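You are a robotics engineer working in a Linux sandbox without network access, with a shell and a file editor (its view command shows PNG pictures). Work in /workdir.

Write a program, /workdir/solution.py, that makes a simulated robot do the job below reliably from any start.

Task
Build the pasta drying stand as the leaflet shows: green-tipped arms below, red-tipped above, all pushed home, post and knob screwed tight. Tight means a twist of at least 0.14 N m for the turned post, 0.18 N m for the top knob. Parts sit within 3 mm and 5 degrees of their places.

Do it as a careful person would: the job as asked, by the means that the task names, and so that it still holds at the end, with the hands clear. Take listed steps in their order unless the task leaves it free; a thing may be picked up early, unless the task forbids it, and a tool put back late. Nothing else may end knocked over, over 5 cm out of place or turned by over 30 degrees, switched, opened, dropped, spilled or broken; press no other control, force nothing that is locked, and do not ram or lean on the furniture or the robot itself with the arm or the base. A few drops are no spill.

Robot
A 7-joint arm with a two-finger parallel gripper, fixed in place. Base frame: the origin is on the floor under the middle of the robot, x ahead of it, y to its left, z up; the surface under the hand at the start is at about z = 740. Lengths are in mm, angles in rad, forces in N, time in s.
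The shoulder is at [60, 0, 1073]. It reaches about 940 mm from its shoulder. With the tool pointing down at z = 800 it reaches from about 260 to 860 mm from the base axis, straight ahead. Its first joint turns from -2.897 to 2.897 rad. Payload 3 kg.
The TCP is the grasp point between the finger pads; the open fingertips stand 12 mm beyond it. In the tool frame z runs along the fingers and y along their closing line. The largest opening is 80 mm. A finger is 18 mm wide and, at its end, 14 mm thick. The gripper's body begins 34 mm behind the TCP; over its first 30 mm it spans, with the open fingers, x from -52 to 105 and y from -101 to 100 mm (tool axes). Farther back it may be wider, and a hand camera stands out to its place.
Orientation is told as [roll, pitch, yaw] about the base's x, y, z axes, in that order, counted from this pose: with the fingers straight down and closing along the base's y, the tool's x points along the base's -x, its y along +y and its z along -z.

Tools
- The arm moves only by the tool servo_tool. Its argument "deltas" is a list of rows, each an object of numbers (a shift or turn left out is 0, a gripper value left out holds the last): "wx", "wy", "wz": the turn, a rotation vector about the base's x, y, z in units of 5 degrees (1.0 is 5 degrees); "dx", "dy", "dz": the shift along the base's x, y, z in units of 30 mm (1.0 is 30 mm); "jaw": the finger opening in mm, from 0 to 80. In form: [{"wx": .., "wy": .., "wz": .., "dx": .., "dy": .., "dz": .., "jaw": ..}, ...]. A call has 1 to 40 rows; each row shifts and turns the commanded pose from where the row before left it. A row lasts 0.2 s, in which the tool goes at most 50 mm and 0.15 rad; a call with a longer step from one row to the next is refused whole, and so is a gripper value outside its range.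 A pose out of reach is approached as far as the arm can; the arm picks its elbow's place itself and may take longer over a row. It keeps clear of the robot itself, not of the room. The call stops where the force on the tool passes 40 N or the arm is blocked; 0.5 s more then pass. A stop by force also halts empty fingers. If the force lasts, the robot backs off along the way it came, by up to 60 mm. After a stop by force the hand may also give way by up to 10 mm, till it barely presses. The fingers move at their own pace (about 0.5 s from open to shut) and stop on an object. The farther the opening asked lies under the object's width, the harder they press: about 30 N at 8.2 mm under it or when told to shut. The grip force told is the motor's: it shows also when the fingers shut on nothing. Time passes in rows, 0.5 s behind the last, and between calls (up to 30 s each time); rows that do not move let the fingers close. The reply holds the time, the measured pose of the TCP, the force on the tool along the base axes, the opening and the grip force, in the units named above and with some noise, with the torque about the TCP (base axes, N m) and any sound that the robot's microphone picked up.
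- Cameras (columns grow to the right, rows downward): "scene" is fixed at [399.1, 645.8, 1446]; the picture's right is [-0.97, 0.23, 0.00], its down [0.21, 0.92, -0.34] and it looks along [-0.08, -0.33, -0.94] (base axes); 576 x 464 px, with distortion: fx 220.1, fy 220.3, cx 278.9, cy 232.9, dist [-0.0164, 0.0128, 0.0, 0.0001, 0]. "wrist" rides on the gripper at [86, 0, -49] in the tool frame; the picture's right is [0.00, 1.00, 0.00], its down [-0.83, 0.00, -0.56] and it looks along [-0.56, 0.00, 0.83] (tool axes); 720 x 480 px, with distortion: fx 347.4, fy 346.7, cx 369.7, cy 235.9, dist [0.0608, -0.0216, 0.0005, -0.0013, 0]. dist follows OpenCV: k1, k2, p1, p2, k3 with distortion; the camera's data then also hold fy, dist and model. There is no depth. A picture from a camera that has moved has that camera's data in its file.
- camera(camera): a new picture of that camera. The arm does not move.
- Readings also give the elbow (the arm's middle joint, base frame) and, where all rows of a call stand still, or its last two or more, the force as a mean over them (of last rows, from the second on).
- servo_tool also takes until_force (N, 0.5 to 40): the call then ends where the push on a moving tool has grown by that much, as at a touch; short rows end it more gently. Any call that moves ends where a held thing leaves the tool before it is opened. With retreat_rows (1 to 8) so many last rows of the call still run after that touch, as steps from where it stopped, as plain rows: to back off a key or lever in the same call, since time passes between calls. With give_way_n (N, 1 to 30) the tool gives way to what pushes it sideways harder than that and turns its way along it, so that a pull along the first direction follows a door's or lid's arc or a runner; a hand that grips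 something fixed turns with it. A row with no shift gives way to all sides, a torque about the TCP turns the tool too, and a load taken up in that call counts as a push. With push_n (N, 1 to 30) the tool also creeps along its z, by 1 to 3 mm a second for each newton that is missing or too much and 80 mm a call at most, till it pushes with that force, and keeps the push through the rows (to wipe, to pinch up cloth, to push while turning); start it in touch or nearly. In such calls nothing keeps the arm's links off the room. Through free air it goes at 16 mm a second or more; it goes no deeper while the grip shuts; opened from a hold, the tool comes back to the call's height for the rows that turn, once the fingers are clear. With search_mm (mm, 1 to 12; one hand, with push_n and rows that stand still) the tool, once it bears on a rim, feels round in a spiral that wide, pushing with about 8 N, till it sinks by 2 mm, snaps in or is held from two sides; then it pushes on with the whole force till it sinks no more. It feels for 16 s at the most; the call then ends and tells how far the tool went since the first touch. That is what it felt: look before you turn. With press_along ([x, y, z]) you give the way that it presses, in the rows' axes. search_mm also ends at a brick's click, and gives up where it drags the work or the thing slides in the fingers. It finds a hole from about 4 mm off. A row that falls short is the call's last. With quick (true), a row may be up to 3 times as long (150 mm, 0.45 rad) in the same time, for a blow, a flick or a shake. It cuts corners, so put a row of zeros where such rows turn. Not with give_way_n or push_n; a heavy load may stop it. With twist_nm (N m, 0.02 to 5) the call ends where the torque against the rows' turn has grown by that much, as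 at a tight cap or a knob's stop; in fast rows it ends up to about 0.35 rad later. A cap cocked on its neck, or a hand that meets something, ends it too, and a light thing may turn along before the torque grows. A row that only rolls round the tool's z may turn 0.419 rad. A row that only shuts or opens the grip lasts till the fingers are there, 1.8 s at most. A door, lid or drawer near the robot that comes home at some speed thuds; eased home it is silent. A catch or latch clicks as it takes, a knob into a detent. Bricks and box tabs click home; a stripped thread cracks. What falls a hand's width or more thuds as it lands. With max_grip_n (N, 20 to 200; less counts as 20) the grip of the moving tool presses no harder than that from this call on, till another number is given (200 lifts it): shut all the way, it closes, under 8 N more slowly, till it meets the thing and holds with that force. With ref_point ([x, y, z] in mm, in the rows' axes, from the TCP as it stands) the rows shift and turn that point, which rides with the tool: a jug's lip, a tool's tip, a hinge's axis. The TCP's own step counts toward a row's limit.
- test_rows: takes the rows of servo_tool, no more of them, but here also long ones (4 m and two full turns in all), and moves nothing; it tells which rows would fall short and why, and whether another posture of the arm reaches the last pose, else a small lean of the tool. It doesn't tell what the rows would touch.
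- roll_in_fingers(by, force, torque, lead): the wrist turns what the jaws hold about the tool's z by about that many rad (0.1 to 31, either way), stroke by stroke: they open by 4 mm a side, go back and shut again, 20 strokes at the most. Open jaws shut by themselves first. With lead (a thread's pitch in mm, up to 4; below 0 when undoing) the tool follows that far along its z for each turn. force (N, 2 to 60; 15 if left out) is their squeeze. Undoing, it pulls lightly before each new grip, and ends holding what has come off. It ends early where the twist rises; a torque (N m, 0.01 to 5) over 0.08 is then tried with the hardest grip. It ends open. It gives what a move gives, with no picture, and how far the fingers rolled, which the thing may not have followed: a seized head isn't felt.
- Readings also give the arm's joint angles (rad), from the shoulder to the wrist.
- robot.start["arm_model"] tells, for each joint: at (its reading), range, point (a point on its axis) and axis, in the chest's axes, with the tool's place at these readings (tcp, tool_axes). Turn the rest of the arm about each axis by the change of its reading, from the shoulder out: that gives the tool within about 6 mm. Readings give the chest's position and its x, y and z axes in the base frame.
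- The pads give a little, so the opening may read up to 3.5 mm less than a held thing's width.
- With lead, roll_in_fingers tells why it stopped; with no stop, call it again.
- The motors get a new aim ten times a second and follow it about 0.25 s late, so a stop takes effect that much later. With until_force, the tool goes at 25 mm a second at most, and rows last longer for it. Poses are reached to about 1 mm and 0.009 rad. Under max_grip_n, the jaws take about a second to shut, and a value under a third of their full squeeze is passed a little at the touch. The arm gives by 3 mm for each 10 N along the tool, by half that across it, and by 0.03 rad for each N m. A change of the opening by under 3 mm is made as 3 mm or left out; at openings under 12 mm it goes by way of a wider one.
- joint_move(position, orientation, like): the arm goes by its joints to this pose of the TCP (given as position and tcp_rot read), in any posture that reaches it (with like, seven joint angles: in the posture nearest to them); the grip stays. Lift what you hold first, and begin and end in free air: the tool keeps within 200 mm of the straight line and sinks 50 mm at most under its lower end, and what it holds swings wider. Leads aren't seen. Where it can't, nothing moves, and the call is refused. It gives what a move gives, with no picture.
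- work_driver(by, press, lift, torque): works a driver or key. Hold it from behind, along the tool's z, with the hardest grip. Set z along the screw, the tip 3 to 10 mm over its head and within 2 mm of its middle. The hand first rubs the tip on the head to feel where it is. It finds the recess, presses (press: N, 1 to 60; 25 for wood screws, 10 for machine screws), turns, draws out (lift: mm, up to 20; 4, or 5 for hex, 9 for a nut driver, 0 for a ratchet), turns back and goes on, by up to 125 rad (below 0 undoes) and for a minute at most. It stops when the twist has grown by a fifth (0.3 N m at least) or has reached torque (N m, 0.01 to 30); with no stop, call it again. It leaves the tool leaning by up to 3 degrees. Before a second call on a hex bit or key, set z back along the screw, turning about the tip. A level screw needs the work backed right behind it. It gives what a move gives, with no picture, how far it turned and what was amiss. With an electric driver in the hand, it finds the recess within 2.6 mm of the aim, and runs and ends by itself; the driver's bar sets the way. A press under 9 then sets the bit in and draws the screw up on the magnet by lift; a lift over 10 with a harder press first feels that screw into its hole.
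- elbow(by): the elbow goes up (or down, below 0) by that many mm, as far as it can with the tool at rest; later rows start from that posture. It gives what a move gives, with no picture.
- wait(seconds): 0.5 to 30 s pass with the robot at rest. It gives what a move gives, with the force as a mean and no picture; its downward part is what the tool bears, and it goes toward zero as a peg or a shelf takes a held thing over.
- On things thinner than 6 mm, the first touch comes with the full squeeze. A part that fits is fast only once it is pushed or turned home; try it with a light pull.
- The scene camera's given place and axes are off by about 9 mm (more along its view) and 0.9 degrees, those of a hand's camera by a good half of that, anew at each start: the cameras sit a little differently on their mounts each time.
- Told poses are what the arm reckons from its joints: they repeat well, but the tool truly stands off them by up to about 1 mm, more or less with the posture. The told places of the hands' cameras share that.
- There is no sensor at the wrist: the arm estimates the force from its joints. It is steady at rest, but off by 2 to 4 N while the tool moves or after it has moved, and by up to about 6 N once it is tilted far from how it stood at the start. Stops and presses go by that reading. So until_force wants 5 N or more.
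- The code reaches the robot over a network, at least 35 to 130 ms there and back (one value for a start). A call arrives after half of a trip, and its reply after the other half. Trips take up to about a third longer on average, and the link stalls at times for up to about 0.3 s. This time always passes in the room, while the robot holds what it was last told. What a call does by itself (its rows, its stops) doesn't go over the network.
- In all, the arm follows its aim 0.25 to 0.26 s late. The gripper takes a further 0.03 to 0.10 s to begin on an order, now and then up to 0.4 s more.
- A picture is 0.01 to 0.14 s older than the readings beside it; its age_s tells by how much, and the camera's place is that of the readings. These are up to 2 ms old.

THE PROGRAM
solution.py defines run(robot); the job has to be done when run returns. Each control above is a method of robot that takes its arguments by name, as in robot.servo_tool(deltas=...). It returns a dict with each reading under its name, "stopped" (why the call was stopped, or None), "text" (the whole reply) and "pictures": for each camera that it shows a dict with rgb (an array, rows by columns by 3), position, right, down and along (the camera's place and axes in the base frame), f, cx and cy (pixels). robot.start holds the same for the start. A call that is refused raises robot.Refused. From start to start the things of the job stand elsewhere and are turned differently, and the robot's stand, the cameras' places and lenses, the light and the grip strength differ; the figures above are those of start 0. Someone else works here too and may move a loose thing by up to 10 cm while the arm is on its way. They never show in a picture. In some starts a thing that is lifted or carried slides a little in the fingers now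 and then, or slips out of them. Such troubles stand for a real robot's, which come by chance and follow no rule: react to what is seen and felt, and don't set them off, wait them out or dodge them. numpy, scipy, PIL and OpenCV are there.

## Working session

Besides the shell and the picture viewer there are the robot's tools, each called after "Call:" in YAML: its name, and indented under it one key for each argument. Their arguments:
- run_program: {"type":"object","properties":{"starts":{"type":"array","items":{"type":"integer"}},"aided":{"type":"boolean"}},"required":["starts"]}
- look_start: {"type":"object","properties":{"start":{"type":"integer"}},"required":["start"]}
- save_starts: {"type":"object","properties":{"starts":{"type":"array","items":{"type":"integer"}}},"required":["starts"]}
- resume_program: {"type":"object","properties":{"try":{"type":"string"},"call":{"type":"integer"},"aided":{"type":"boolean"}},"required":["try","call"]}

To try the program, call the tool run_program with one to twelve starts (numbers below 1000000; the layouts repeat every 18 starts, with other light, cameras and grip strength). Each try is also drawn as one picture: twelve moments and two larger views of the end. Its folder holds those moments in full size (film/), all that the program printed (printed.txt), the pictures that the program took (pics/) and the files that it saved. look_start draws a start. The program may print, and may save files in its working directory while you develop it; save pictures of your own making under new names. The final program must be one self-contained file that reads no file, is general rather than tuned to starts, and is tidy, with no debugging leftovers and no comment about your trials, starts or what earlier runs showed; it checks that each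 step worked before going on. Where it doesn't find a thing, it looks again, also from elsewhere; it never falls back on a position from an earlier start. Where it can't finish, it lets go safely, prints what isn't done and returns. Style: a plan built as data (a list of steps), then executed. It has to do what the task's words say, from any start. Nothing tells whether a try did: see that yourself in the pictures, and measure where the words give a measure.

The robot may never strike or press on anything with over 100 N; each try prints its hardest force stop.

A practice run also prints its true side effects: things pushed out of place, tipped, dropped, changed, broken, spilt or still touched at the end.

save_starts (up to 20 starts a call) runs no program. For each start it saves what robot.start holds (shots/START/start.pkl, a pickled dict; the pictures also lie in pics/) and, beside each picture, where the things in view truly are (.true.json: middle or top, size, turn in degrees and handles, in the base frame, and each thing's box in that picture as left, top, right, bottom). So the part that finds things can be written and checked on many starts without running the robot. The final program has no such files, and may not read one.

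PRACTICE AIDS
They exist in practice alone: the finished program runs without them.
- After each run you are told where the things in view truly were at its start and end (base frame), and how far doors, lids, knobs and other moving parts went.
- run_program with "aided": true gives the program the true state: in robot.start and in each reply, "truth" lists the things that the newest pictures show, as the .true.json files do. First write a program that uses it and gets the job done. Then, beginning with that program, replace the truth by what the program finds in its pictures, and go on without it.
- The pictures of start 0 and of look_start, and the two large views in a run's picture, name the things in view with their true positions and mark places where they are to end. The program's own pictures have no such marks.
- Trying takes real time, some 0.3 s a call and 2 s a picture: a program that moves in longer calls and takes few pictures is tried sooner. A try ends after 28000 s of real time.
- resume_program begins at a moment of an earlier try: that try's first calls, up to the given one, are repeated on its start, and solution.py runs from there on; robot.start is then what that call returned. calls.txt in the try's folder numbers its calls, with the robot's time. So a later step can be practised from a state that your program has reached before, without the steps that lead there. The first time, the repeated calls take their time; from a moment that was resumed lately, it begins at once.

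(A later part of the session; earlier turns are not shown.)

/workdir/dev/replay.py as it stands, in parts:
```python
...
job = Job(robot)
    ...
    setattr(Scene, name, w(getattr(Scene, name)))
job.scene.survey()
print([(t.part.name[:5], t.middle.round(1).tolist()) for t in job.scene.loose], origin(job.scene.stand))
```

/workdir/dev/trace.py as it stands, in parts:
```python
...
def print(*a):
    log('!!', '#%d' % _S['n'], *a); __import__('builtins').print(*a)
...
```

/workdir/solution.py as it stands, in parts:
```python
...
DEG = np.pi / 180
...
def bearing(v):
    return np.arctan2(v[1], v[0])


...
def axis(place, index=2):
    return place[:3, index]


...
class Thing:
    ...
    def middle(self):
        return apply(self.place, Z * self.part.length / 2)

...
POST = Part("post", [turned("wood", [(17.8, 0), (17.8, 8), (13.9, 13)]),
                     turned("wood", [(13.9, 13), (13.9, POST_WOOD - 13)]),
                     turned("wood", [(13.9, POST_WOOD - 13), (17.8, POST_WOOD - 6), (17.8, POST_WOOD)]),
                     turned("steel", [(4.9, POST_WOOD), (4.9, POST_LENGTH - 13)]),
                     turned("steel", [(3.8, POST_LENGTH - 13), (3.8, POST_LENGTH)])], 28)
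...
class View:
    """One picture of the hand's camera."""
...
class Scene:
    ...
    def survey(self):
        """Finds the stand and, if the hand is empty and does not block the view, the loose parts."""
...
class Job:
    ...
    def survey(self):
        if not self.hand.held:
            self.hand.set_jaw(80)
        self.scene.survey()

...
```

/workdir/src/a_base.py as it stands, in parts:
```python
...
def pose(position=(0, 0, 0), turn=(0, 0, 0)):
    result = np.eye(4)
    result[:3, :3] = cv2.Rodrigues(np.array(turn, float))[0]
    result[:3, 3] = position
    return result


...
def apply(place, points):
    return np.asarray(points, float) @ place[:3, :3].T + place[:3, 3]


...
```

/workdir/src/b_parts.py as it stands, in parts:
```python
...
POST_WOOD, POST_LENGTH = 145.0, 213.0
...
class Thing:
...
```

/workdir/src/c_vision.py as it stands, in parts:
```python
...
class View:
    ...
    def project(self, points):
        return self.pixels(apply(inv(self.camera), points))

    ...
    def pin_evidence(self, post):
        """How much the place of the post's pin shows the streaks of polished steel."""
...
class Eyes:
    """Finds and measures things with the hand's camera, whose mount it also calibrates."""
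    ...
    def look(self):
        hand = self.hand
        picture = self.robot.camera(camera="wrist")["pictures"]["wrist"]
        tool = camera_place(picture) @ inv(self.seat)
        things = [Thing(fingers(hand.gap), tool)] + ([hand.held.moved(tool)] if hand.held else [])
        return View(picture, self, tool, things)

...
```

Call:
run_program:
  starts: [412,413,414,415,416,417]
  aided: false

```text
start 412: the program ran to its end; ended at 1223 s after 592 calls; force stops 0; side effects: none; picture: runs/053_start412/film.png
truly, at the start (base frame, mm): marble foot middle [466.0, 109.0, 758.0], turned -151.0 degrees; arm hub middle [626.0, -54.0, 768.0], turned 170.0 degrees; long green-tipped arm middle [565.0, 543.0, 764.0], turned -90.0 degrees; long green-tipped arm middle [565.0, 501.0, 764.0], turned -90.0 degrees; long green-tipped arm middle [565.0, 459.0, 764.0], turned -90.0 degrees; long green-tipped arm middle [565.0, 417.0, 764.0], turned -90.0 degrees; short red-tipped arm middle [565.0, -117.0, 764.0], turned -90.0 degrees; short red-tipped arm middle [565.0, -159.0, 764.0], turned -90.0 degrees; short red-tipped arm middle [565.0, -201.0, 764.0], turned -90.0 degrees; short red-tipped arm middle [565.0, -243.0, 764.0], turned -90.0 degrees; turned post middle [629.0, 56.0, 758.0], turned -135.0 degrees; top knob middle [606.0, 324.0, 757.0], turned 43.0 degrees
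truly, at the end (base frame, mm): marble foot middle [563.0, 180.0, 758.0], turned -149.0 degrees; arm hub middle [563.0, 180.0, 935.0], turned -166.0 degrees; long green-tipped arm middle [540.0, 270.0, 921.0], turned 14.0 degrees; long green-tipped arm middle [653.0, 201.0, 921.0], turned -77.0 degrees; long green-tipped arm middle [473.0, 157.0, 918.0], turned 105.0 degrees; long green-tipped arm middle [586.0, 91.0, 921.0], turned -166.0 degrees; short red-tipped arm middle [600.0, 243.0, 943.0], turned -31.0 degrees; short red-tipped arm middle [500.0, 217.0, 943.0], turned 60.0 degrees; short red-tipped arm middle [625.0, 142.0, 943.0], turned -121.0 degrees; short red-tipped arm middle [525.0, 118.0, 943.0], turned 149.0 degrees; turned post middle [563.0, 180.0, 869.0], turned 92.0 degrees; top knob middle [563.0, 180.0, 980.0], turned 20.0 degrees
The stand is built.

start 413: the program ran to its end; ended at 1372 s after 705 calls; force stops 0; side effects: none; picture: runs/053_start413/film.png
truly, at the start (base frame, mm): marble foot middle [288.0, 380.0, 758.0], turned -90.0 degrees; arm hub middle [575.0, 372.0, 768.0], turned -98.0 degrees; long green-tipped arm middle [86.0, 713.0, 764.0], turned -45.0 degrees; long green-tipped arm middle [116.0, 683.0, 764.0], turned -45.0 degrees; long green-tipped arm middle [146.0, 653.0, 764.0], turned -45.0 degrees; long green-tipped arm middle [175.0, 624.0, 764.0], turned -45.0 degrees; short red-tipped arm middle [553.0, 246.0, 764.0], turned -45.0 degrees; short red-tipped arm middle [583.0, 216.0, 764.0], turned -45.0 degrees; short red-tipped arm middle [612.0, 187.0, 764.0], turned -45.0 degrees; short red-tipped arm middle [642.0, 157.0, 764.0], turned -45.0 degrees; turned post middle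 [-9.0, 748.0, 758.0], turned 76.0 degrees; top knob middle [326.0, 549.0, 757.0], turned -126.0 degrees; leaflet middle [615.0, 645.0, 873.0], turned -53.0 degrees
truly, at the end (base frame, mm): marble foot middle [329.0, 459.0, 758.0], turned -96.0 degrees; arm hub middle [329.0, 459.0, 935.0], turned -84.0 degrees; long green-tipped arm middle [320.0, 552.0, 921.0], turned 6.0 degrees; long green-tipped arm middle [236.0, 451.0, 921.0], turned 95.0 degrees; long green-tipped arm middle [421.0, 468.0, 921.0], turned -85.0 degrees; long green-tipped arm middle [337.0, 367.0, 921.0], turned -175.0 degrees; short red-tipped arm middle [273.0, 506.0, 943.0], turned 51.0 degrees; short red-tipped arm middle [375.0, 515.0, 943.0], turned -40.0 degrees; short red-tipped arm middle [282.0, 404.0, 943.0], turned 140.0 degrees; short red-tipped arm middle [385.0, 414.0, 943.0], turned -129.0 degrees; turned post middle [329.0, 459.0, 869.0], turned 89.0 degrees; top knob middle [329.0, 459.0, 980.0], turned -134.0 degrees
Setback in 'stand the post on the foot's stud': the post did not find its place
Setback in 'stand the post on the foot's stud': the foot is not where it was
Setback in 'stand the post on the foot's stud': the post is not where it was
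The stand is built.

start 414: the program ran to its end; ended at 1152 s after 584 calls; force stops 0; side effects: none; picture: runs/053_start414/film.png
truly, at the start (base frame, mm): marble foot middle [301.0, 513.0, 758.0], turned -36.0 degrees; arm hub middle [581.0, 514.0, 768.0], turned -119.0 degrees; long green-tipped arm middle [51.0, 819.0, 764.0], turned -45.0 degrees; long green-tipped arm middle [80.0, 789.0, 764.0], turned -45.0 degrees; long green-tipped arm middle [110.0, 759.0, 764.0], turned -45.0 degrees; long green-tipped arm middle [140.0, 730.0, 764.0], turned -45.0 degrees; short red-tipped arm middle [518.0, 352.0, 764.0], turned -45.0 degrees; short red-tipped arm middle [547.0, 323.0, 764.0], turned -45.0 degrees; short red-tipped arm middle [577.0, 293.0, 764.0], turned -45.0 degrees; short red-tipped arm middle [607.0, 263.0, 764.0], turned -45.0 degrees; turned post middle [117.0, 581.0, 758.0], turned -155.0 degrees; top knob middle [386.0, 687.0, 757.0], turned 18.0 degrees
truly, at the end (base frame, mm): marble foot middle [281.0, 520.0, 758.0], turned -38.0 degrees; arm hub middle [282.0, 521.0, 935.0], turned -118.0 degrees; long green-tipped arm middle [200.0, 565.0, 921.0], turned 62.0 degrees; long green-tipped arm middle [325.0, 602.0, 919.0], turned -28.0 degrees; long green-tipped arm middle [238.0, 439.0, 920.0], turned 152.0 degrees; long green-tipped arm middle [364.0, 478.0, 921.0], turned -117.0 degrees; short red-tipped arm middle [260.0, 590.0, 943.0], turned 17.0 degrees; short red-tipped arm middle [212.0, 500.0, 943.0], turned 106.0 degrees; short red-tipped arm middle [351.0, 542.0, 943.0], turned -73.0 degrees; short red-tipped arm middle [302.0, 451.0, 943.0], turned -163.0 degrees; turned post middle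 [281.0, 520.0, 869.0], turned -51.0 degrees; top knob middle [281.0, 520.0, 980.0], turned -2.0 degrees
The stand is built.

start 415: the program ran to its end; ended at 1142 s after 589 calls; force stops 0; side effects: none; picture: runs/053_start415/film.png
truly, at the start (base frame, mm): marble foot middle [242.0, 568.0, 758.0], turned 49.0 degrees; arm hub middle [383.0, 446.0, 768.0], turned 24.0 degrees; long green-tipped arm middle [122.0, 819.0, 764.0], turned -45.0 degrees; long green-tipped arm middle [151.0, 789.0, 764.0], turned -45.0 degrees; long green-tipped arm middle [181.0, 759.0, 764.0], turned -45.0 degrees; long green-tipped arm middle [211.0, 730.0, 764.0], turned -45.0 degrees; short red-tipped arm middle [588.0, 352.0, 764.0], turned -45.0 degrees; short red-tipped arm middle [618.0, 322.0, 764.0], turned -45.0 degrees; short red-tipped arm middle [648.0, 293.0, 764.0], turned -45.0 degrees; short red-tipped arm middle [677.0, 263.0, 764.0], turned -45.0 degrees; turned post middle [437.0, 691.0, 758.0], turned -60.0 degrees; top knob middle [412.0, 315.0, 757.0], turned -142.0 degrees
truly, at the end (base frame, mm): marble foot middle [237.0, 543.0, 758.0], turned 46.0 degrees; arm hub middle [237.0, 543.0, 935.0], turned 24.0 degrees; long green-tipped arm middle [199.0, 627.0, 921.0], turned 24.0 degrees; long green-tipped arm middle [321.0, 582.0, 920.0], turned -65.0 degrees; long green-tipped arm middle [153.0, 504.0, 921.0], turned 115.0 degrees; long green-tipped arm middle [274.0, 458.0, 921.0], turned -157.0 degrees; short red-tipped arm middle [169.0, 568.0, 943.0], turned 70.0 degrees; short red-tipped arm middle [263.0, 610.0, 943.0], turned -21.0 degrees; short red-tipped arm middle [211.0, 475.0, 943.0], turned 159.0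 degrees; short red-tipped arm middle [305.0, 517.0, 943.0], turned -110.0 degrees; turned post middle [237.0, 543.0, 869.0], turned 149.0 degrees; top knob middle [237.0, 543.0, 980.0], turned -121.0 degrees
The stand is built.

start 416: the program ran to its end; ended at 1176 s after 574 calls; force stops 0; side effects: none; picture: runs/053_start416/film.png
truly, at the start (base frame, mm): marble foot middle [470.0, 500.0, 758.0], turned -43.0 degrees; arm hub middle [393.0, 333.0, 768.0], turned 11.0 degrees; long green-tipped arm middle [51.0, 819.0, 764.0], turned -45.0 degrees; long green-tipped arm middle [80.0, 789.0, 764.0], turned -45.0 degrees; long green-tipped arm middle [110.0, 759.0, 764.0], turned -45.0 degrees; long green-tipped arm middle [140.0, 730.0, 764.0], turned -45.0 degrees; short red-tipped arm middle [518.0, 352.0, 764.0], turned -45.0 degrees; short red-tipped arm middle [547.0, 323.0, 764.0], turned -45.0 degrees; short red-tipped arm middle [577.0, 293.0, 764.0], turned -45.0 degrees; short red-tipped arm middle [607.0, 263.0, 764.0], turned -45.0 degrees; turned post middle [280.0, 413.0, 758.0], turned 4.0 degrees; top knob middle [353.0, 601.0, 757.0], turned -153.0 degrees; leaflet middle [563.0, 700.0, 873.0], turned -45.0 degrees
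truly, at the end (base frame, mm): marble foot middle [296.0, 547.0, 758.0], turned -28.0 degrees; arm hub middle [296.0, 547.0, 935.0], turned 19.0 degrees; long green-tipped arm middle [267.0, 635.0, 922.0], turned 18.0 degrees; long green-tipped arm middle [208.0, 516.0, 921.0], turned 109.0 degrees; long green-tipped arm middle [383.0, 577.0, 921.0], turned -71.0 degrees; long green-tipped arm middle [326.0, 459.0, 921.0], turned -161.0 degrees; short red-tipped arm middle [230.0, 579.0, 943.0], turned 64.0 degrees; short red-tipped arm middle [328.0, 612.0, 943.0], turned -26.0 degrees; short red-tipped arm middle [264.0, 481.0, 943.0], turned 154.0 degrees; short red-tipped arm middle [361.0, 515.0, 943.0], turned -116.0 degrees; turned post middle [296.0, 547.0, 869.0], turned 176.0 degrees; top knob middle [296.0, 547.0, 980.0], turned -156.0 degrees; leaflet middle [563.0, 700.0, 873.0], turned -45.0 degrees
The stand is built.

start 417: the program ran to its end; ended at 1239 s after 619 calls; force stops 0; side effects: none; picture: runs/053_start417/film.png
truly, at the start (base frame, mm): marble foot middle [236.0, 553.0, 758.0], turned -33.0 degrees; arm hub middle [479.0, 428.0, 768.0], turned 169.0 degrees; long green-tipped arm middle [121.0, 819.0, 764.0], turned -45.0 degrees; long green-tipped arm middle [151.0, 789.0, 764.0], turned -45.0 degrees; long green-tipped arm middle [181.0, 759.0, 764.0], turned -45.0 degrees; long green-tipped arm middle [211.0, 730.0, 764.0], turned -45.0 degrees; short red-tipped arm middle [588.0, 352.0, 764.0], turned -45.0 degrees; short red-tipped arm middle [618.0, 323.0, 764.0], turned -45.0 degrees; short red-tipped arm middle [648.0, 293.0, 764.0], turned -45.0 degrees; short red-tipped arm middle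 [677.0, 263.0, 764.0], turned -45.0 degrees; turned post middle [416.0, 662.0, 758.0], turned -85.0 degrees; top knob middle [364.0, 365.0, 757.0], turned 55.0 degrees
truly, at the end (base frame, mm): marble foot middle [234.0, 549.0, 758.0], turned -37.0 degrees; arm hub middle [234.0, 549.0, 935.0], turned -158.0 degrees; long green-tipped arm middle [200.0, 635.0, 921.0], turned 21.0 degrees; long green-tipped arm middle [320.0, 584.0, 920.0], turned -68.0 degrees; long green-tipped arm middle [148.0, 514.0, 920.0], turned 112.0 degrees; long green-tipped arm middle [266.0, 462.0, 919.0], turned -160.0 degrees; short red-tipped arm middle [167.0, 577.0, 943.0], turned 67.0 degrees; short red-tipped arm middle [263.0, 616.0, 943.0], turned -23.0 degrees; short red-tipped arm middle [205.0, 482.0, 943.0], turned 157.0 degrees; short red-tipped arm middle [300.0, 520.0, 943.0], turned -115.0 degrees; turned post middle [234.0, 549.0, 869.0], turned 147.0 degrees; top knob middle [234.0, 549.0, 980.0], turned 57.0 degrees
Setback in 'push red-tipped arm 1 home': the red-tipped arm slipped out of the fingers
The stand is built.
```

View /workdir/runs/053_start413/film.png

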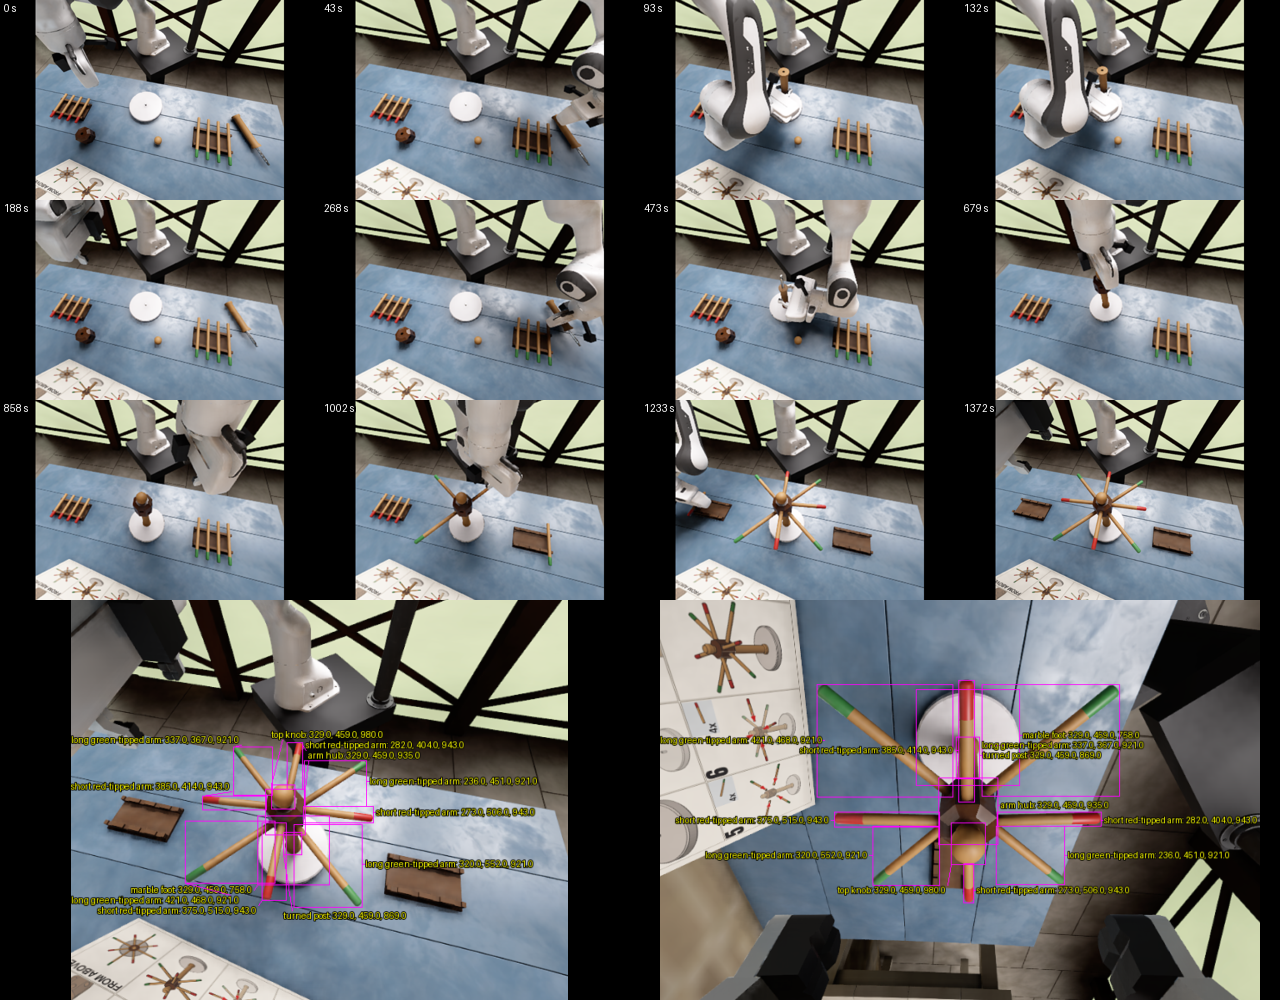

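Call:
run_program:
  starts: [418,419,420,421,422,423]
  aided: false

```text
start 418: the program ran to its end; ended at 1292 s after 654 calls; force stops 0; side effects: none; picture: runs/054_start418/film.png
truly, at the start (base frame, mm): marble foot middle [241.0, 442.0, 758.0], turned -18.0 degrees; arm hub middle [458.0, 430.0, 768.0], turned -33.0 degrees; long green-tipped arm middle [16.0, 783.0, 764.0], turned -45.0 degrees; long green-tipped arm middle [45.0, 754.0, 764.0], turned -45.0 degrees; long green-tipped arm middle [75.0, 724.0, 764.0], turned -45.0 degrees; long green-tipped arm middle [105.0, 694.0, 764.0], turned -45.0 degrees; short red-tipped arm middle [482.0, 317.0, 764.0], turned -45.0 degrees; short red-tipped arm middle [512.0, 287.0, 764.0], turned -45.0 degrees; short red-tipped arm middle [542.0, 257.0, 764.0], turned -45.0 degrees; short red-tipped arm middle [571.0, 228.0, 764.0], turned -45.0 degrees; turned post middle [173.0, 665.0, 758.0], turned -129.0 degrees; top knob middle [629.0, 351.0, 757.0], turned 162.0 degrees
truly, at the end (base frame, mm): marble foot middle [239.0, 504.0, 758.0], turned -16.0 degrees; arm hub middle [239.0, 504.0, 935.0], turned -25.0 degrees; long green-tipped arm middle [155.0, 543.0, 921.0], turned 65.0 degrees; long green-tipped arm middle [275.0, 589.0, 919.0], turned -22.0 degrees; long green-tipped arm middle [201.0, 419.0, 921.0], turned 156.0 degrees; long green-tipped arm middle [324.0, 467.0, 921.0], turned -114.0 degrees; short red-tipped arm middle [214.0, 572.0, 943.0], turned 20.0 degrees; short red-tipped arm middle [171.0, 479.0, 943.0], turned 110.0 degrees; short red-tipped arm middle [307.0, 530.0, 943.0], turned 116.0 degrees; short red-tipped arm middle [265.0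, 436.0, 943.0], turned -159.0 degrees; turned post middle [239.0, 504.0, 869.0], turned 2.0 degrees; top knob middle [239.0, 504.0, 980.0], turned -175.0 degrees
Setback in 'push red-tipped arm 3 home': the red-tipped arm slipped out of the fingers
Setback in 'push red-tipped arm 3 home': the red-tipped arm is not where it was
The stand is built.

start 419: the program ran to its end; ended at 1142 s after 565 calls; force stops 0; side effects: none; picture: runs/054_start419/film.png
truly, at the start (base frame, mm): marble foot middle [238.0, 551.0, 758.0], turned 163.0 degrees; arm hub middle [272.0, 339.0, 768.0], turned 73.0 degrees; long green-tipped arm middle [-20.0, 819.0, 764.0], turned -45.0 degrees; long green-tipped arm middle [10.0, 789.0, 764.0], turned -45.0 degrees; long green-tipped arm middle [39.0, 759.0, 764.0], turned -45.0 degrees; long green-tipped arm middle [69.0, 730.0, 764.0], turned -45.0 degrees; short red-tipped arm middle [447.0, 352.0, 764.0], turned -45.0 degrees; short red-tipped arm middle [477.0, 323.0, 764.0], turned -45.0 degrees; short red-tipped arm middle [506.0, 293.0, 764.0], turned -45.0 degrees; short red-tipped arm middle [536.0, 263.0, 764.0], turned -45.0 degrees; turned post middle [120.0, 663.0, 758.0], turned 27.0 degrees; top knob middle [438.0, 553.0, 757.0], turned -134.0 degrees
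truly, at the end (base frame, mm): marble foot middle [237.0, 551.0, 758.0], turned 162.0 degrees; arm hub middle [237.0, 550.0, 935.0], turned 67.0 degrees; long green-tipped arm middle [152.0, 587.0, 921.0], turned 66.0 degrees; long green-tipped arm middle [273.0, 635.0, 922.0], turned -23.0 degrees; long green-tipped arm middle [201.0, 465.0, 918.0], turned 158.0 degrees; long green-tipped arm middle [322.0, 515.0, 921.0], turned -112.0 degrees; short red-tipped arm middle [209.0, 618.0, 943.0], turned 22.0 degrees; short red-tipped arm middle [169.0, 523.0, 943.0], turned 112.0 degrees; short red-tipped arm middle [304.0, 577.0, 943.0], turned -68.0 degrees; short red-tipped arm middle [264.0, 483.0, 943.0], turned -158.0 degrees; turned post middle [237.0, 551.0, 869.0], turned 160.0 degrees; top knob middle [237.0, 551.0, 980.0], turned -153.0 degrees
The stand is built.

start 420: the program ran to its end; ended at 1142 s after 592 calls; force stops 0; side effects: none; picture: runs/054_start420/film.png
truly, at the start (base frame, mm): marble foot middle [283.0, 510.0, 758.0], turned -45.0 degrees; arm hub middle [357.0, 683.0, 768.0], turned -9.0 degrees; long green-tipped arm middle [-20.0, 819.0, 764.0], turned -45.0 degrees; long green-tipped arm middle [10.0, 789.0, 764.0], turned -45.0 degrees; long green-tipped arm middle [40.0, 759.0, 764.0], turned -45.0 degrees; long green-tipped arm middle [69.0, 730.0, 764.0], turned -45.0 degrees; short red-tipped arm middle [447.0, 352.0, 764.0], turned -45.0 degrees; short red-tipped arm middle [477.0, 322.0, 764.0], turned -45.0 degrees; short red-tipped arm middle [506.0, 293.0, 764.0], turned -45.0 degrees; short red-tipped arm middle [536.0, 263.0, 764.0], turned -45.0 degrees; turned post middle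 [132.0, 630.0, 758.0], turned -86.0 degrees; top knob middle [208.0, 739.0, 757.0], turned -95.0 degrees
truly, at the end (base frame, mm): marble foot middle [232.0, 552.0, 758.0], turned -39.0 degrees; arm hub middle [232.0, 552.0, 935.0], turned 24.0 degrees; long green-tipped arm middle [195.0, 637.0, 921.0], turned 23.0 degrees; long green-tipped arm middle [147.0, 515.0, 921.0], turned 113.0 degrees; long green-tipped arm middle [317.0, 589.0, 921.0], turned -67.0 degrees; long green-tipped arm middle [269.0, 467.0, 921.0], turned -157.0 degrees; short red-tipped arm middle [164.0, 578.0, 943.0], turned 69.0 degrees; short red-tipped arm middle [258.0, 620.0, 943.0], turned -21.0 degrees; short red-tipped arm middle [206.0, 484.0, 943.0], turned 159.0 degrees; short red-tipped arm middle [299.0, 524.0, 943.0], turned -113.0 degrees; turned post middle [232.0, 552.0, 869.0], turned 151.0 degrees; top knob middle [232.0, 552.0, 980.0], turned -109.0 degrees; leaflet middle [504.0, 769.0, 873.0], turned -47.0 degrees
The stand is built.

start 421: the program ran to its end; ended at 1228 s after 643 calls; force stops 0; side effects: none; picture: runs/054_start421/film.png
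truly, at the start (base frame, mm): marble foot middle [213.0, 411.0, 758.0], turned -61.0 degrees; arm hub middle [329.0, 551.0, 768.0], turned 21.0 degrees; long green-tipped arm middle [-20.0, 819.0, 764.0], turned -45.0 degrees; long green-tipped arm middle [10.0, 789.0, 764.0], turned -45.0 degrees; long green-tipped arm middle [40.0, 759.0, 764.0], turned -45.0 degrees; long green-tipped arm middle [69.0, 730.0, 764.0], turned -45.0 degrees; short red-tipped arm middle [447.0, 352.0, 764.0], turned -45.0 degrees; short red-tipped arm middle [477.0, 322.0, 764.0], turned -45.0 degrees; short red-tipped arm middle [506.0, 293.0, 764.0], turned -45.0 degrees; short red-tipped arm middle [536.0, 263.0, 764.0], turned -45.0 degrees; turned post middle [182.0, 712.0, 758.0], turned 67.0 degrees; top knob middle [283.0, 620.0, 757.0], turned 157.0 degrees
truly, at the end (base frame, mm): marble foot middle [201.0, 517.0, 758.0], turned -63.0 degrees; arm hub middle [201.0, 517.0, 935.0], turned 25.0 degrees; long green-tipped arm middle [162.0, 601.0, 921.0], turned 25.0 degrees; long green-tipped arm middle [117.0, 478.0, 921.0], turned 115.0 degrees; long green-tipped arm middle [285.0, 557.0, 919.0], turned -65.0 degrees; long green-tipped arm middle [242.0, 434.0, 921.0], turned -153.0 degrees; short red-tipped arm middle [133.0, 541.0, 943.0], turned 71.0 degrees; short red-tipped arm middle [226.0, 586.0, 943.0], turned -20.0 degrees; short red-tipped arm middle [177.0, 449.0, 943.0], turned 160.0 degrees; short red-tipped arm middle [269.0, 492.0, 943.0], turned -110.0 degrees; turned post middle [201.0, 517.0, 869.0], turned 104.0 degrees; top knob middle [201.0, 517.0, 980.0], turned 139.0 degrees
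Setback in 'push red-tipped arm 4 home': the arm slid in the fingers, and needs a new grip
The stand is built.

start 422: the program ran to its end; ended at 1178 s after 602 calls; force stops 0; side effects: none; picture: runs/054_start422/film.png
truly, at the start (base frame, mm): marble foot middle [450.0, 328.0, 758.0], turned 142.0 degrees; arm hub middle [591.0, 153.0, 768.0], turned -8.0 degrees; long green-tipped arm middle [565.0, 643.0, 764.0], turned -90.0 degrees; long green-tipped arm middle [565.0, 601.0, 764.0], turned -90.0 degrees; long green-tipped arm middle [565.0, 559.0, 764.0], turned -90.0 degrees; long green-tipped arm middle [565.0, 517.0, 764.0], turned -90.0 degrees; short red-tipped arm middle [565.0, -17.0, 764.0], turned -90.0 degrees; short red-tipped arm middle [565.0, -59.0, 764.0], turned -90.0 degrees; short red-tipped arm middle [565.0, -101.0, 764.0], turned -90.0 degrees; short red-tipped arm middle [565.0, -143.0, 764.0], turned -90.0 degrees; turned post middle [653.0, 463.0, 758.0], turned 179.0 degrees; top knob middle [666.0, 80.0, 757.0], turned -18.0 degrees
truly, at the end (base frame, mm): marble foot middle [470.0, 342.0, 758.0], turned 141.0 degrees; arm hub middle [470.0, 342.0, 935.0], turned 36.0 degrees; long green-tipped arm middle [544.0, 397.0, 921.0], turned -53.0 degrees; long green-tipped arm middle [415.0, 417.0, 921.0], turned 36.0 degrees; long green-tipped arm middle [525.0, 268.0, 921.0], turned -143.0 degrees; long green-tipped arm middle [395.0, 287.0, 921.0], turned 126.0 degrees; short red-tipped arm middle [480.0, 414.0, 943.0], turned -9.0 degrees; short red-tipped arm middle [398.0, 353.0, 943.0], turned 81.0 degrees; short red-tipped arm middle [542.0, 332.0, 943.0], turned -98.0 degrees;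 short red-tipped arm middle [458.0, 270.0, 943.0], turned 170.0 degrees; turned post middle [470.0, 342.0, 869.0], turned -21.0 degrees; top knob middle [470.0, 342.0, 980.0], turned 0.0 degrees
The stand is built.

start 423: the program ran to its end; ended at 1186 s after 609 calls; force stops 0; side effects: none; picture: runs/054_start423/film.png
truly, at the start (base frame, mm): marble foot middle [325.0, 458.0, 758.0], turned 136.0 degrees; arm hub middle [578.0, 556.0, 768.0], turned -74.0 degrees; long green-tipped arm middle [157.0, 783.0, 764.0], turned -45.0 degrees; long green-tipped arm middle [187.0, 754.0, 764.0], turned -45.0 degrees; long green-tipped arm middle [216.0, 724.0, 764.0], turned -45.0 degrees; long green-tipped arm middle [246.0, 694.0, 764.0], turned -45.0 degrees; short red-tipped arm middle [624.0, 317.0, 764.0], turned -45.0 degrees; short red-tipped arm middle [653.0, 287.0, 764.0], turned -45.0 degrees; short red-tipped arm middle [683.0, 257.0, 764.0], turned -45.0 degrees; short red-tipped arm middle [713.0, 228.0, 764.0], turned -45.0 degrees; turned post middle [437.0, 635.0, 758.0], turned -10.0 degrees; top knob middle [514.0, 312.0, 757.0], turned -138.0 degrees
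truly, at the end (base frame, mm): marble foot middle [323.0, 450.0, 758.0], turned 131.0 degrees; arm hub middle [323.0, 450.0, 935.0], turned -35.0 degrees; long green-tipped arm middle [248.0, 503.0, 921.0], turned 55.0 degrees; long green-tipped arm middle [376.0, 526.0, 921.0], turned -35.0 degrees; long green-tipped arm middle [270.0, 373.0, 921.0], turned 145.0 degrees; long green-tipped arm middle [400.0, 397.0, 921.0], turned -125.0 degrees; short red-tipped arm middle [252.0, 437.0, 943.0], turned 100.0 degrees; short red-tipped arm middle [311.0, 521.0, 943.0], turned 10.0 degrees; short red-tipped arm middle [336.0, 378.0, 943.0], turned -170.0 degrees; short red-tipped arm middle [395.0, 462.0, 943.0], turned -80.0 degrees; turned post middle [323.0, 450.0, 869.0], turned 116.0 degrees; top knob middle [323.0, 450.0, 980.0], turned -136.0 degrees
Setback in 'slide the hub onto the pin': the hub slipped out of the fingers
The stand is built.
```

View /workdir/runs/054_start418/film.png

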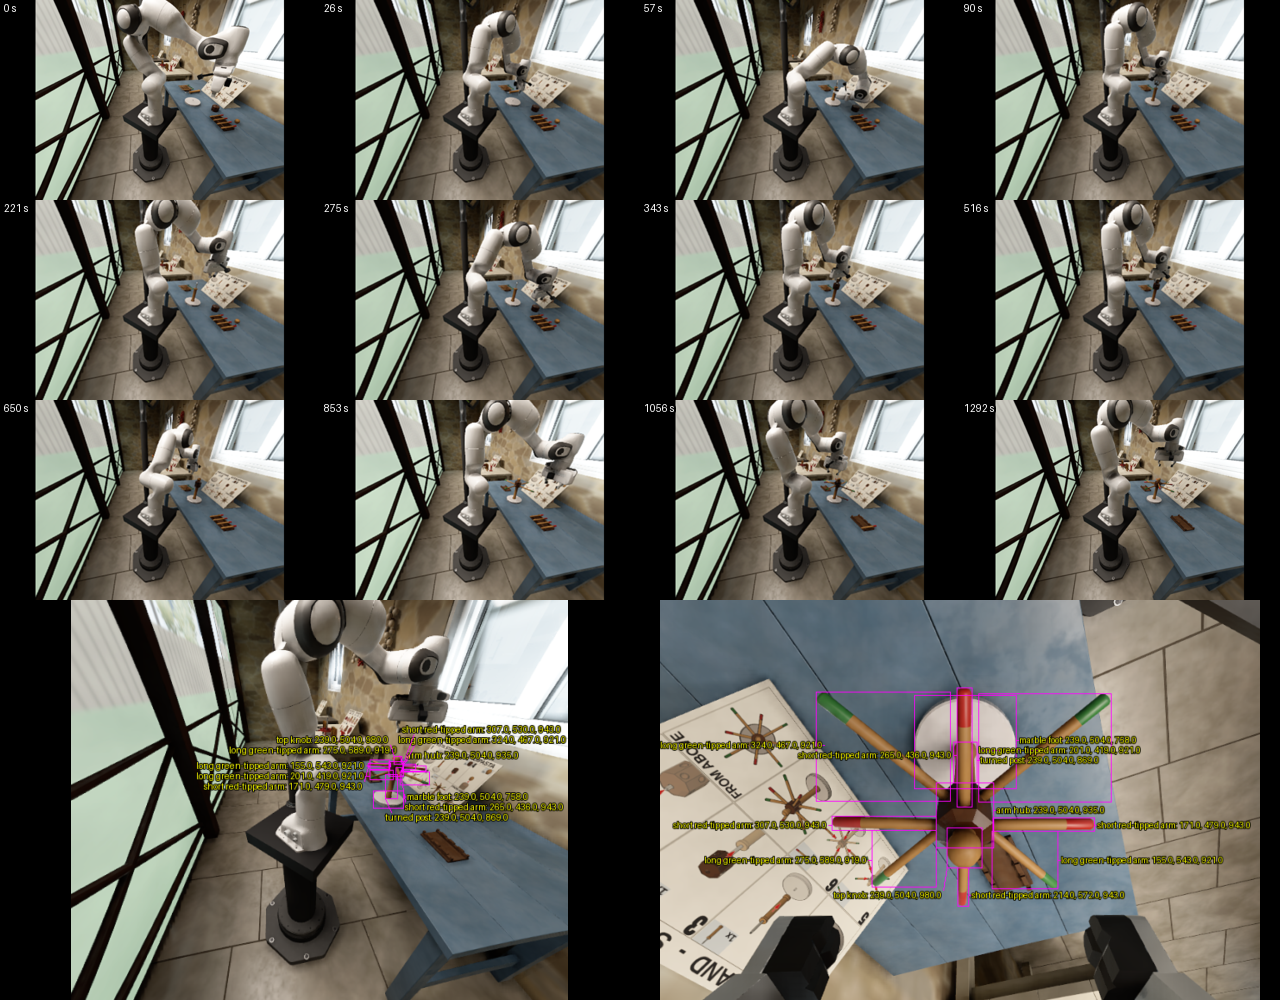

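```bash
cd /workdir; cmp solution.py bak/solution_052.py && echo same; head -48 runs/053_start413/calls.txt | tr '\n' ';'; echo; ls runs/053_start413/pics/*wrist.png | head -24 | xargs -n1 basename | tr '\n' ' '
cat > /tmp/r.py <<'EOF'
src=open('/workdir/dev/replay.py').read().replace("job.scene.survey()","""
mem=lambda t:0
_pe=View.pin_evidence
def pe(self,post):
    r=_pe(self,post); L.append((round(bearing(axis(post.place))/DEG),post.middle.round().tolist(),round(float(r),3))); return r
L=[]; View.pin_evidence=pe
job.scene.survey()
for i in range(0,len(L),10): print(L[i][:2],[l[2] for l in L[i:i+10]])
p=[t for t in job.scene.loose if t.part is POST][0]; print('post',p.middle,bearing(axis(p.place))/DEG)
""")
exec(src)
EOF
timeout 250 python3 /tmp/r.py 053_start413 413 | cut -c1-260
```

```text
same
1 0.8 s servo_tool;2 2.6 s joint_move;3 2.6 s camera;4 4.3 s joint_move;5 4.4 s camera;6 6.6 s joint_move;7 6.7 s camera;8 9.6 s joint_move;9 12.0 s joint_move;10 12.1 s camera;11 17.8 s joint_move;12 17.9 s camera;13 19.7 s joint_move;14 19.7 s camera;15 22.5 s joint_move;16 22.6 s camera;17 24.2 s joint_move;18 24.3 s camera;19 28.1 s joint_move;20 28.2 s camera;21 29.6 s joint_move;22 29.6 s camera;23 42.8 s joint_move;24 42.8 s camera;25 43.9 s servo_tool;26 47.3 s servo_tool;27 48.1 s servo_tool;28 49.6 s servo_tool;29 50.6 s servo_tool;30 50.6 s camera;31 56.0 s servo_tool;32 57.2 s servo_tool;33 58.9 s servo_tool;34 60.6 s joint_move;35 62.3 s joint_move;36 63.3 s servo_tool;37 63.4 s camera;38 69.1 s servo_tool;39 69.8 s servo_tool;40 71.4 s servo_tool;41 73.4 s servo_tool;42 75.3 s servo_tool;43 77.3 s servo_tool;44 79.3 s servo_tool;45 81.2 s servo_tool;46 83.2 s servo_tool;47 85.2 s servo_tool;48 87.1 s servo_tool;
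000_wrist.png 003_wrist.png 005_wrist.png 008_wrist.png 012_wrist.png 015_wrist.png 017_wrist.png 019_wrist.png 022_wrist.png 024_wrist.png 027_wrist.png 030_wrist.png 037_wrist.png 046_wrist.png 100_wrist.png 102_wrist.png 105_wrist.png 107_wrist.png 109_wrist.png 112_wrist.png 121_wrist.png 123_wrist.png 125_wrist.png 128_wrist.png loaded peak MB 88 cpu 0.5
(76, [-8.0, 748.0, 758.0]) [0.0, 0.137, 0.025, 0.0, 0.0, 0.0, 0.014, 0.0, 0.0, 0.0]
(-104, [-25.0, 682.0, 758.0]) [0.0, 0.0, 0.0, 0.0, 0.0, 0.0, 0.0, 0.0, 0.184, 0.0]
(76, [-2.0, 772.0, 758.0]) [0.0, 0.03, 0.015, 0.0, 0.0, 0.0, 0.029, 0.0, 0.0, 0.0]
(-104, [-18.0, 706.0, 758.0]) [0.0, 0.001, 0.0, 0.0, 0.0, 0.0, 0.001, 0.0, 0.054, 0.0]
(45, [198.0, 637.0, 758.0]) [0.0, 0.0, 0.001, 0.0, 0.0, 0.0, 0.0, 0.0, 0.0, 0.0]
(-135, [150.0, 589.0, 758.0]) [0.0, 0.0, 0.0, 0.0, 0.0, 0.0, 0.0, 0.0, 0.0, 0.0]
(-132, [104.0, 630.0, 758.0]) [0.0, 0.0, 0.0, 0.0, 0.0, 0.0, 0.0, 0.0, 0.0, 0.0]
(48, [149.0, 680.0, 758.0]) [0.0, 0.0, 0.0, 0.0, 0.0, 0.0, 0.0, 0.028, 0.0, 0.0]
post [-24.6030877 681.9162789 758.       ] -104.48373448263558
[('post', [-24.6, 681.9, 758.0]), ('green', [146.2, 652.4, 764.0]), ('green', [116.5, 682.2, 764.0]), ('green', [176.0, 622.5, 764.0]), ('green', [86.9, 711.8, 764.0]), ('red-t', [611.9, 185.6, 764.0]), ('red-t', [641.6, 155.9, 764.0]), ('red-t', [552.2, 245.6
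```

```bash
cd /workdir; cat > /tmp/r2.py <<'EOF'
src=open('/workdir/dev/replay.py').read().replace("job.scene.survey()","""
mem=lambda t:0
V=[]
_lk=Eyes.look
def lk(self): v=_lk(self); V.append(v); return v
Eyes.look=lk
job.scene.survey()
p=[t for t in job.scene.loose if t.part is POST][0]
job.eyes.look(); job.eyes.look()
ways=[p, Thing(POST, p.place @ pose(Z * POST_WOOD, X * np.pi))]
ims=[]
for i in (1,8,10,11):
    v=V[i]; im=v.rgb.astype(np.uint8).copy()
    for w,c in zip(ways,((255,0,0),(0,255,0))):
        for q in v.project(apply(w.place,np.outer(np.arange(POST_WOOD+12,POST_LENGTH-10,4),Z))): cv2.circle(im,tuple(int(a) for a in q),1,c,-1)
    print(i,[round(float(v.pin_evidence(w)),3) for w in ways]); ims.append(im)
Image.fromarray(np.vstack([np.hstack(ims[:2]),np.hstack(ims[2:])])).save('/workdir/dev/pin413.png')
""")
exec(src)
EOF
timeout 250 python3 /tmp/r2.py 053_start413 413 | cut -c1-100
```

```text
loaded peak MB 88 cpu 0.5
1 [0.0, 0.137]
8 [0.184, 0.0]
10 [0.0, 0.012]
11 [0.0, 0.0]
[('post', [-24.6, 681.9, 758.0]), ('green', [146.2, 652.4, 764.0]), ('green', [116.5, 682.2, 764.0])
```

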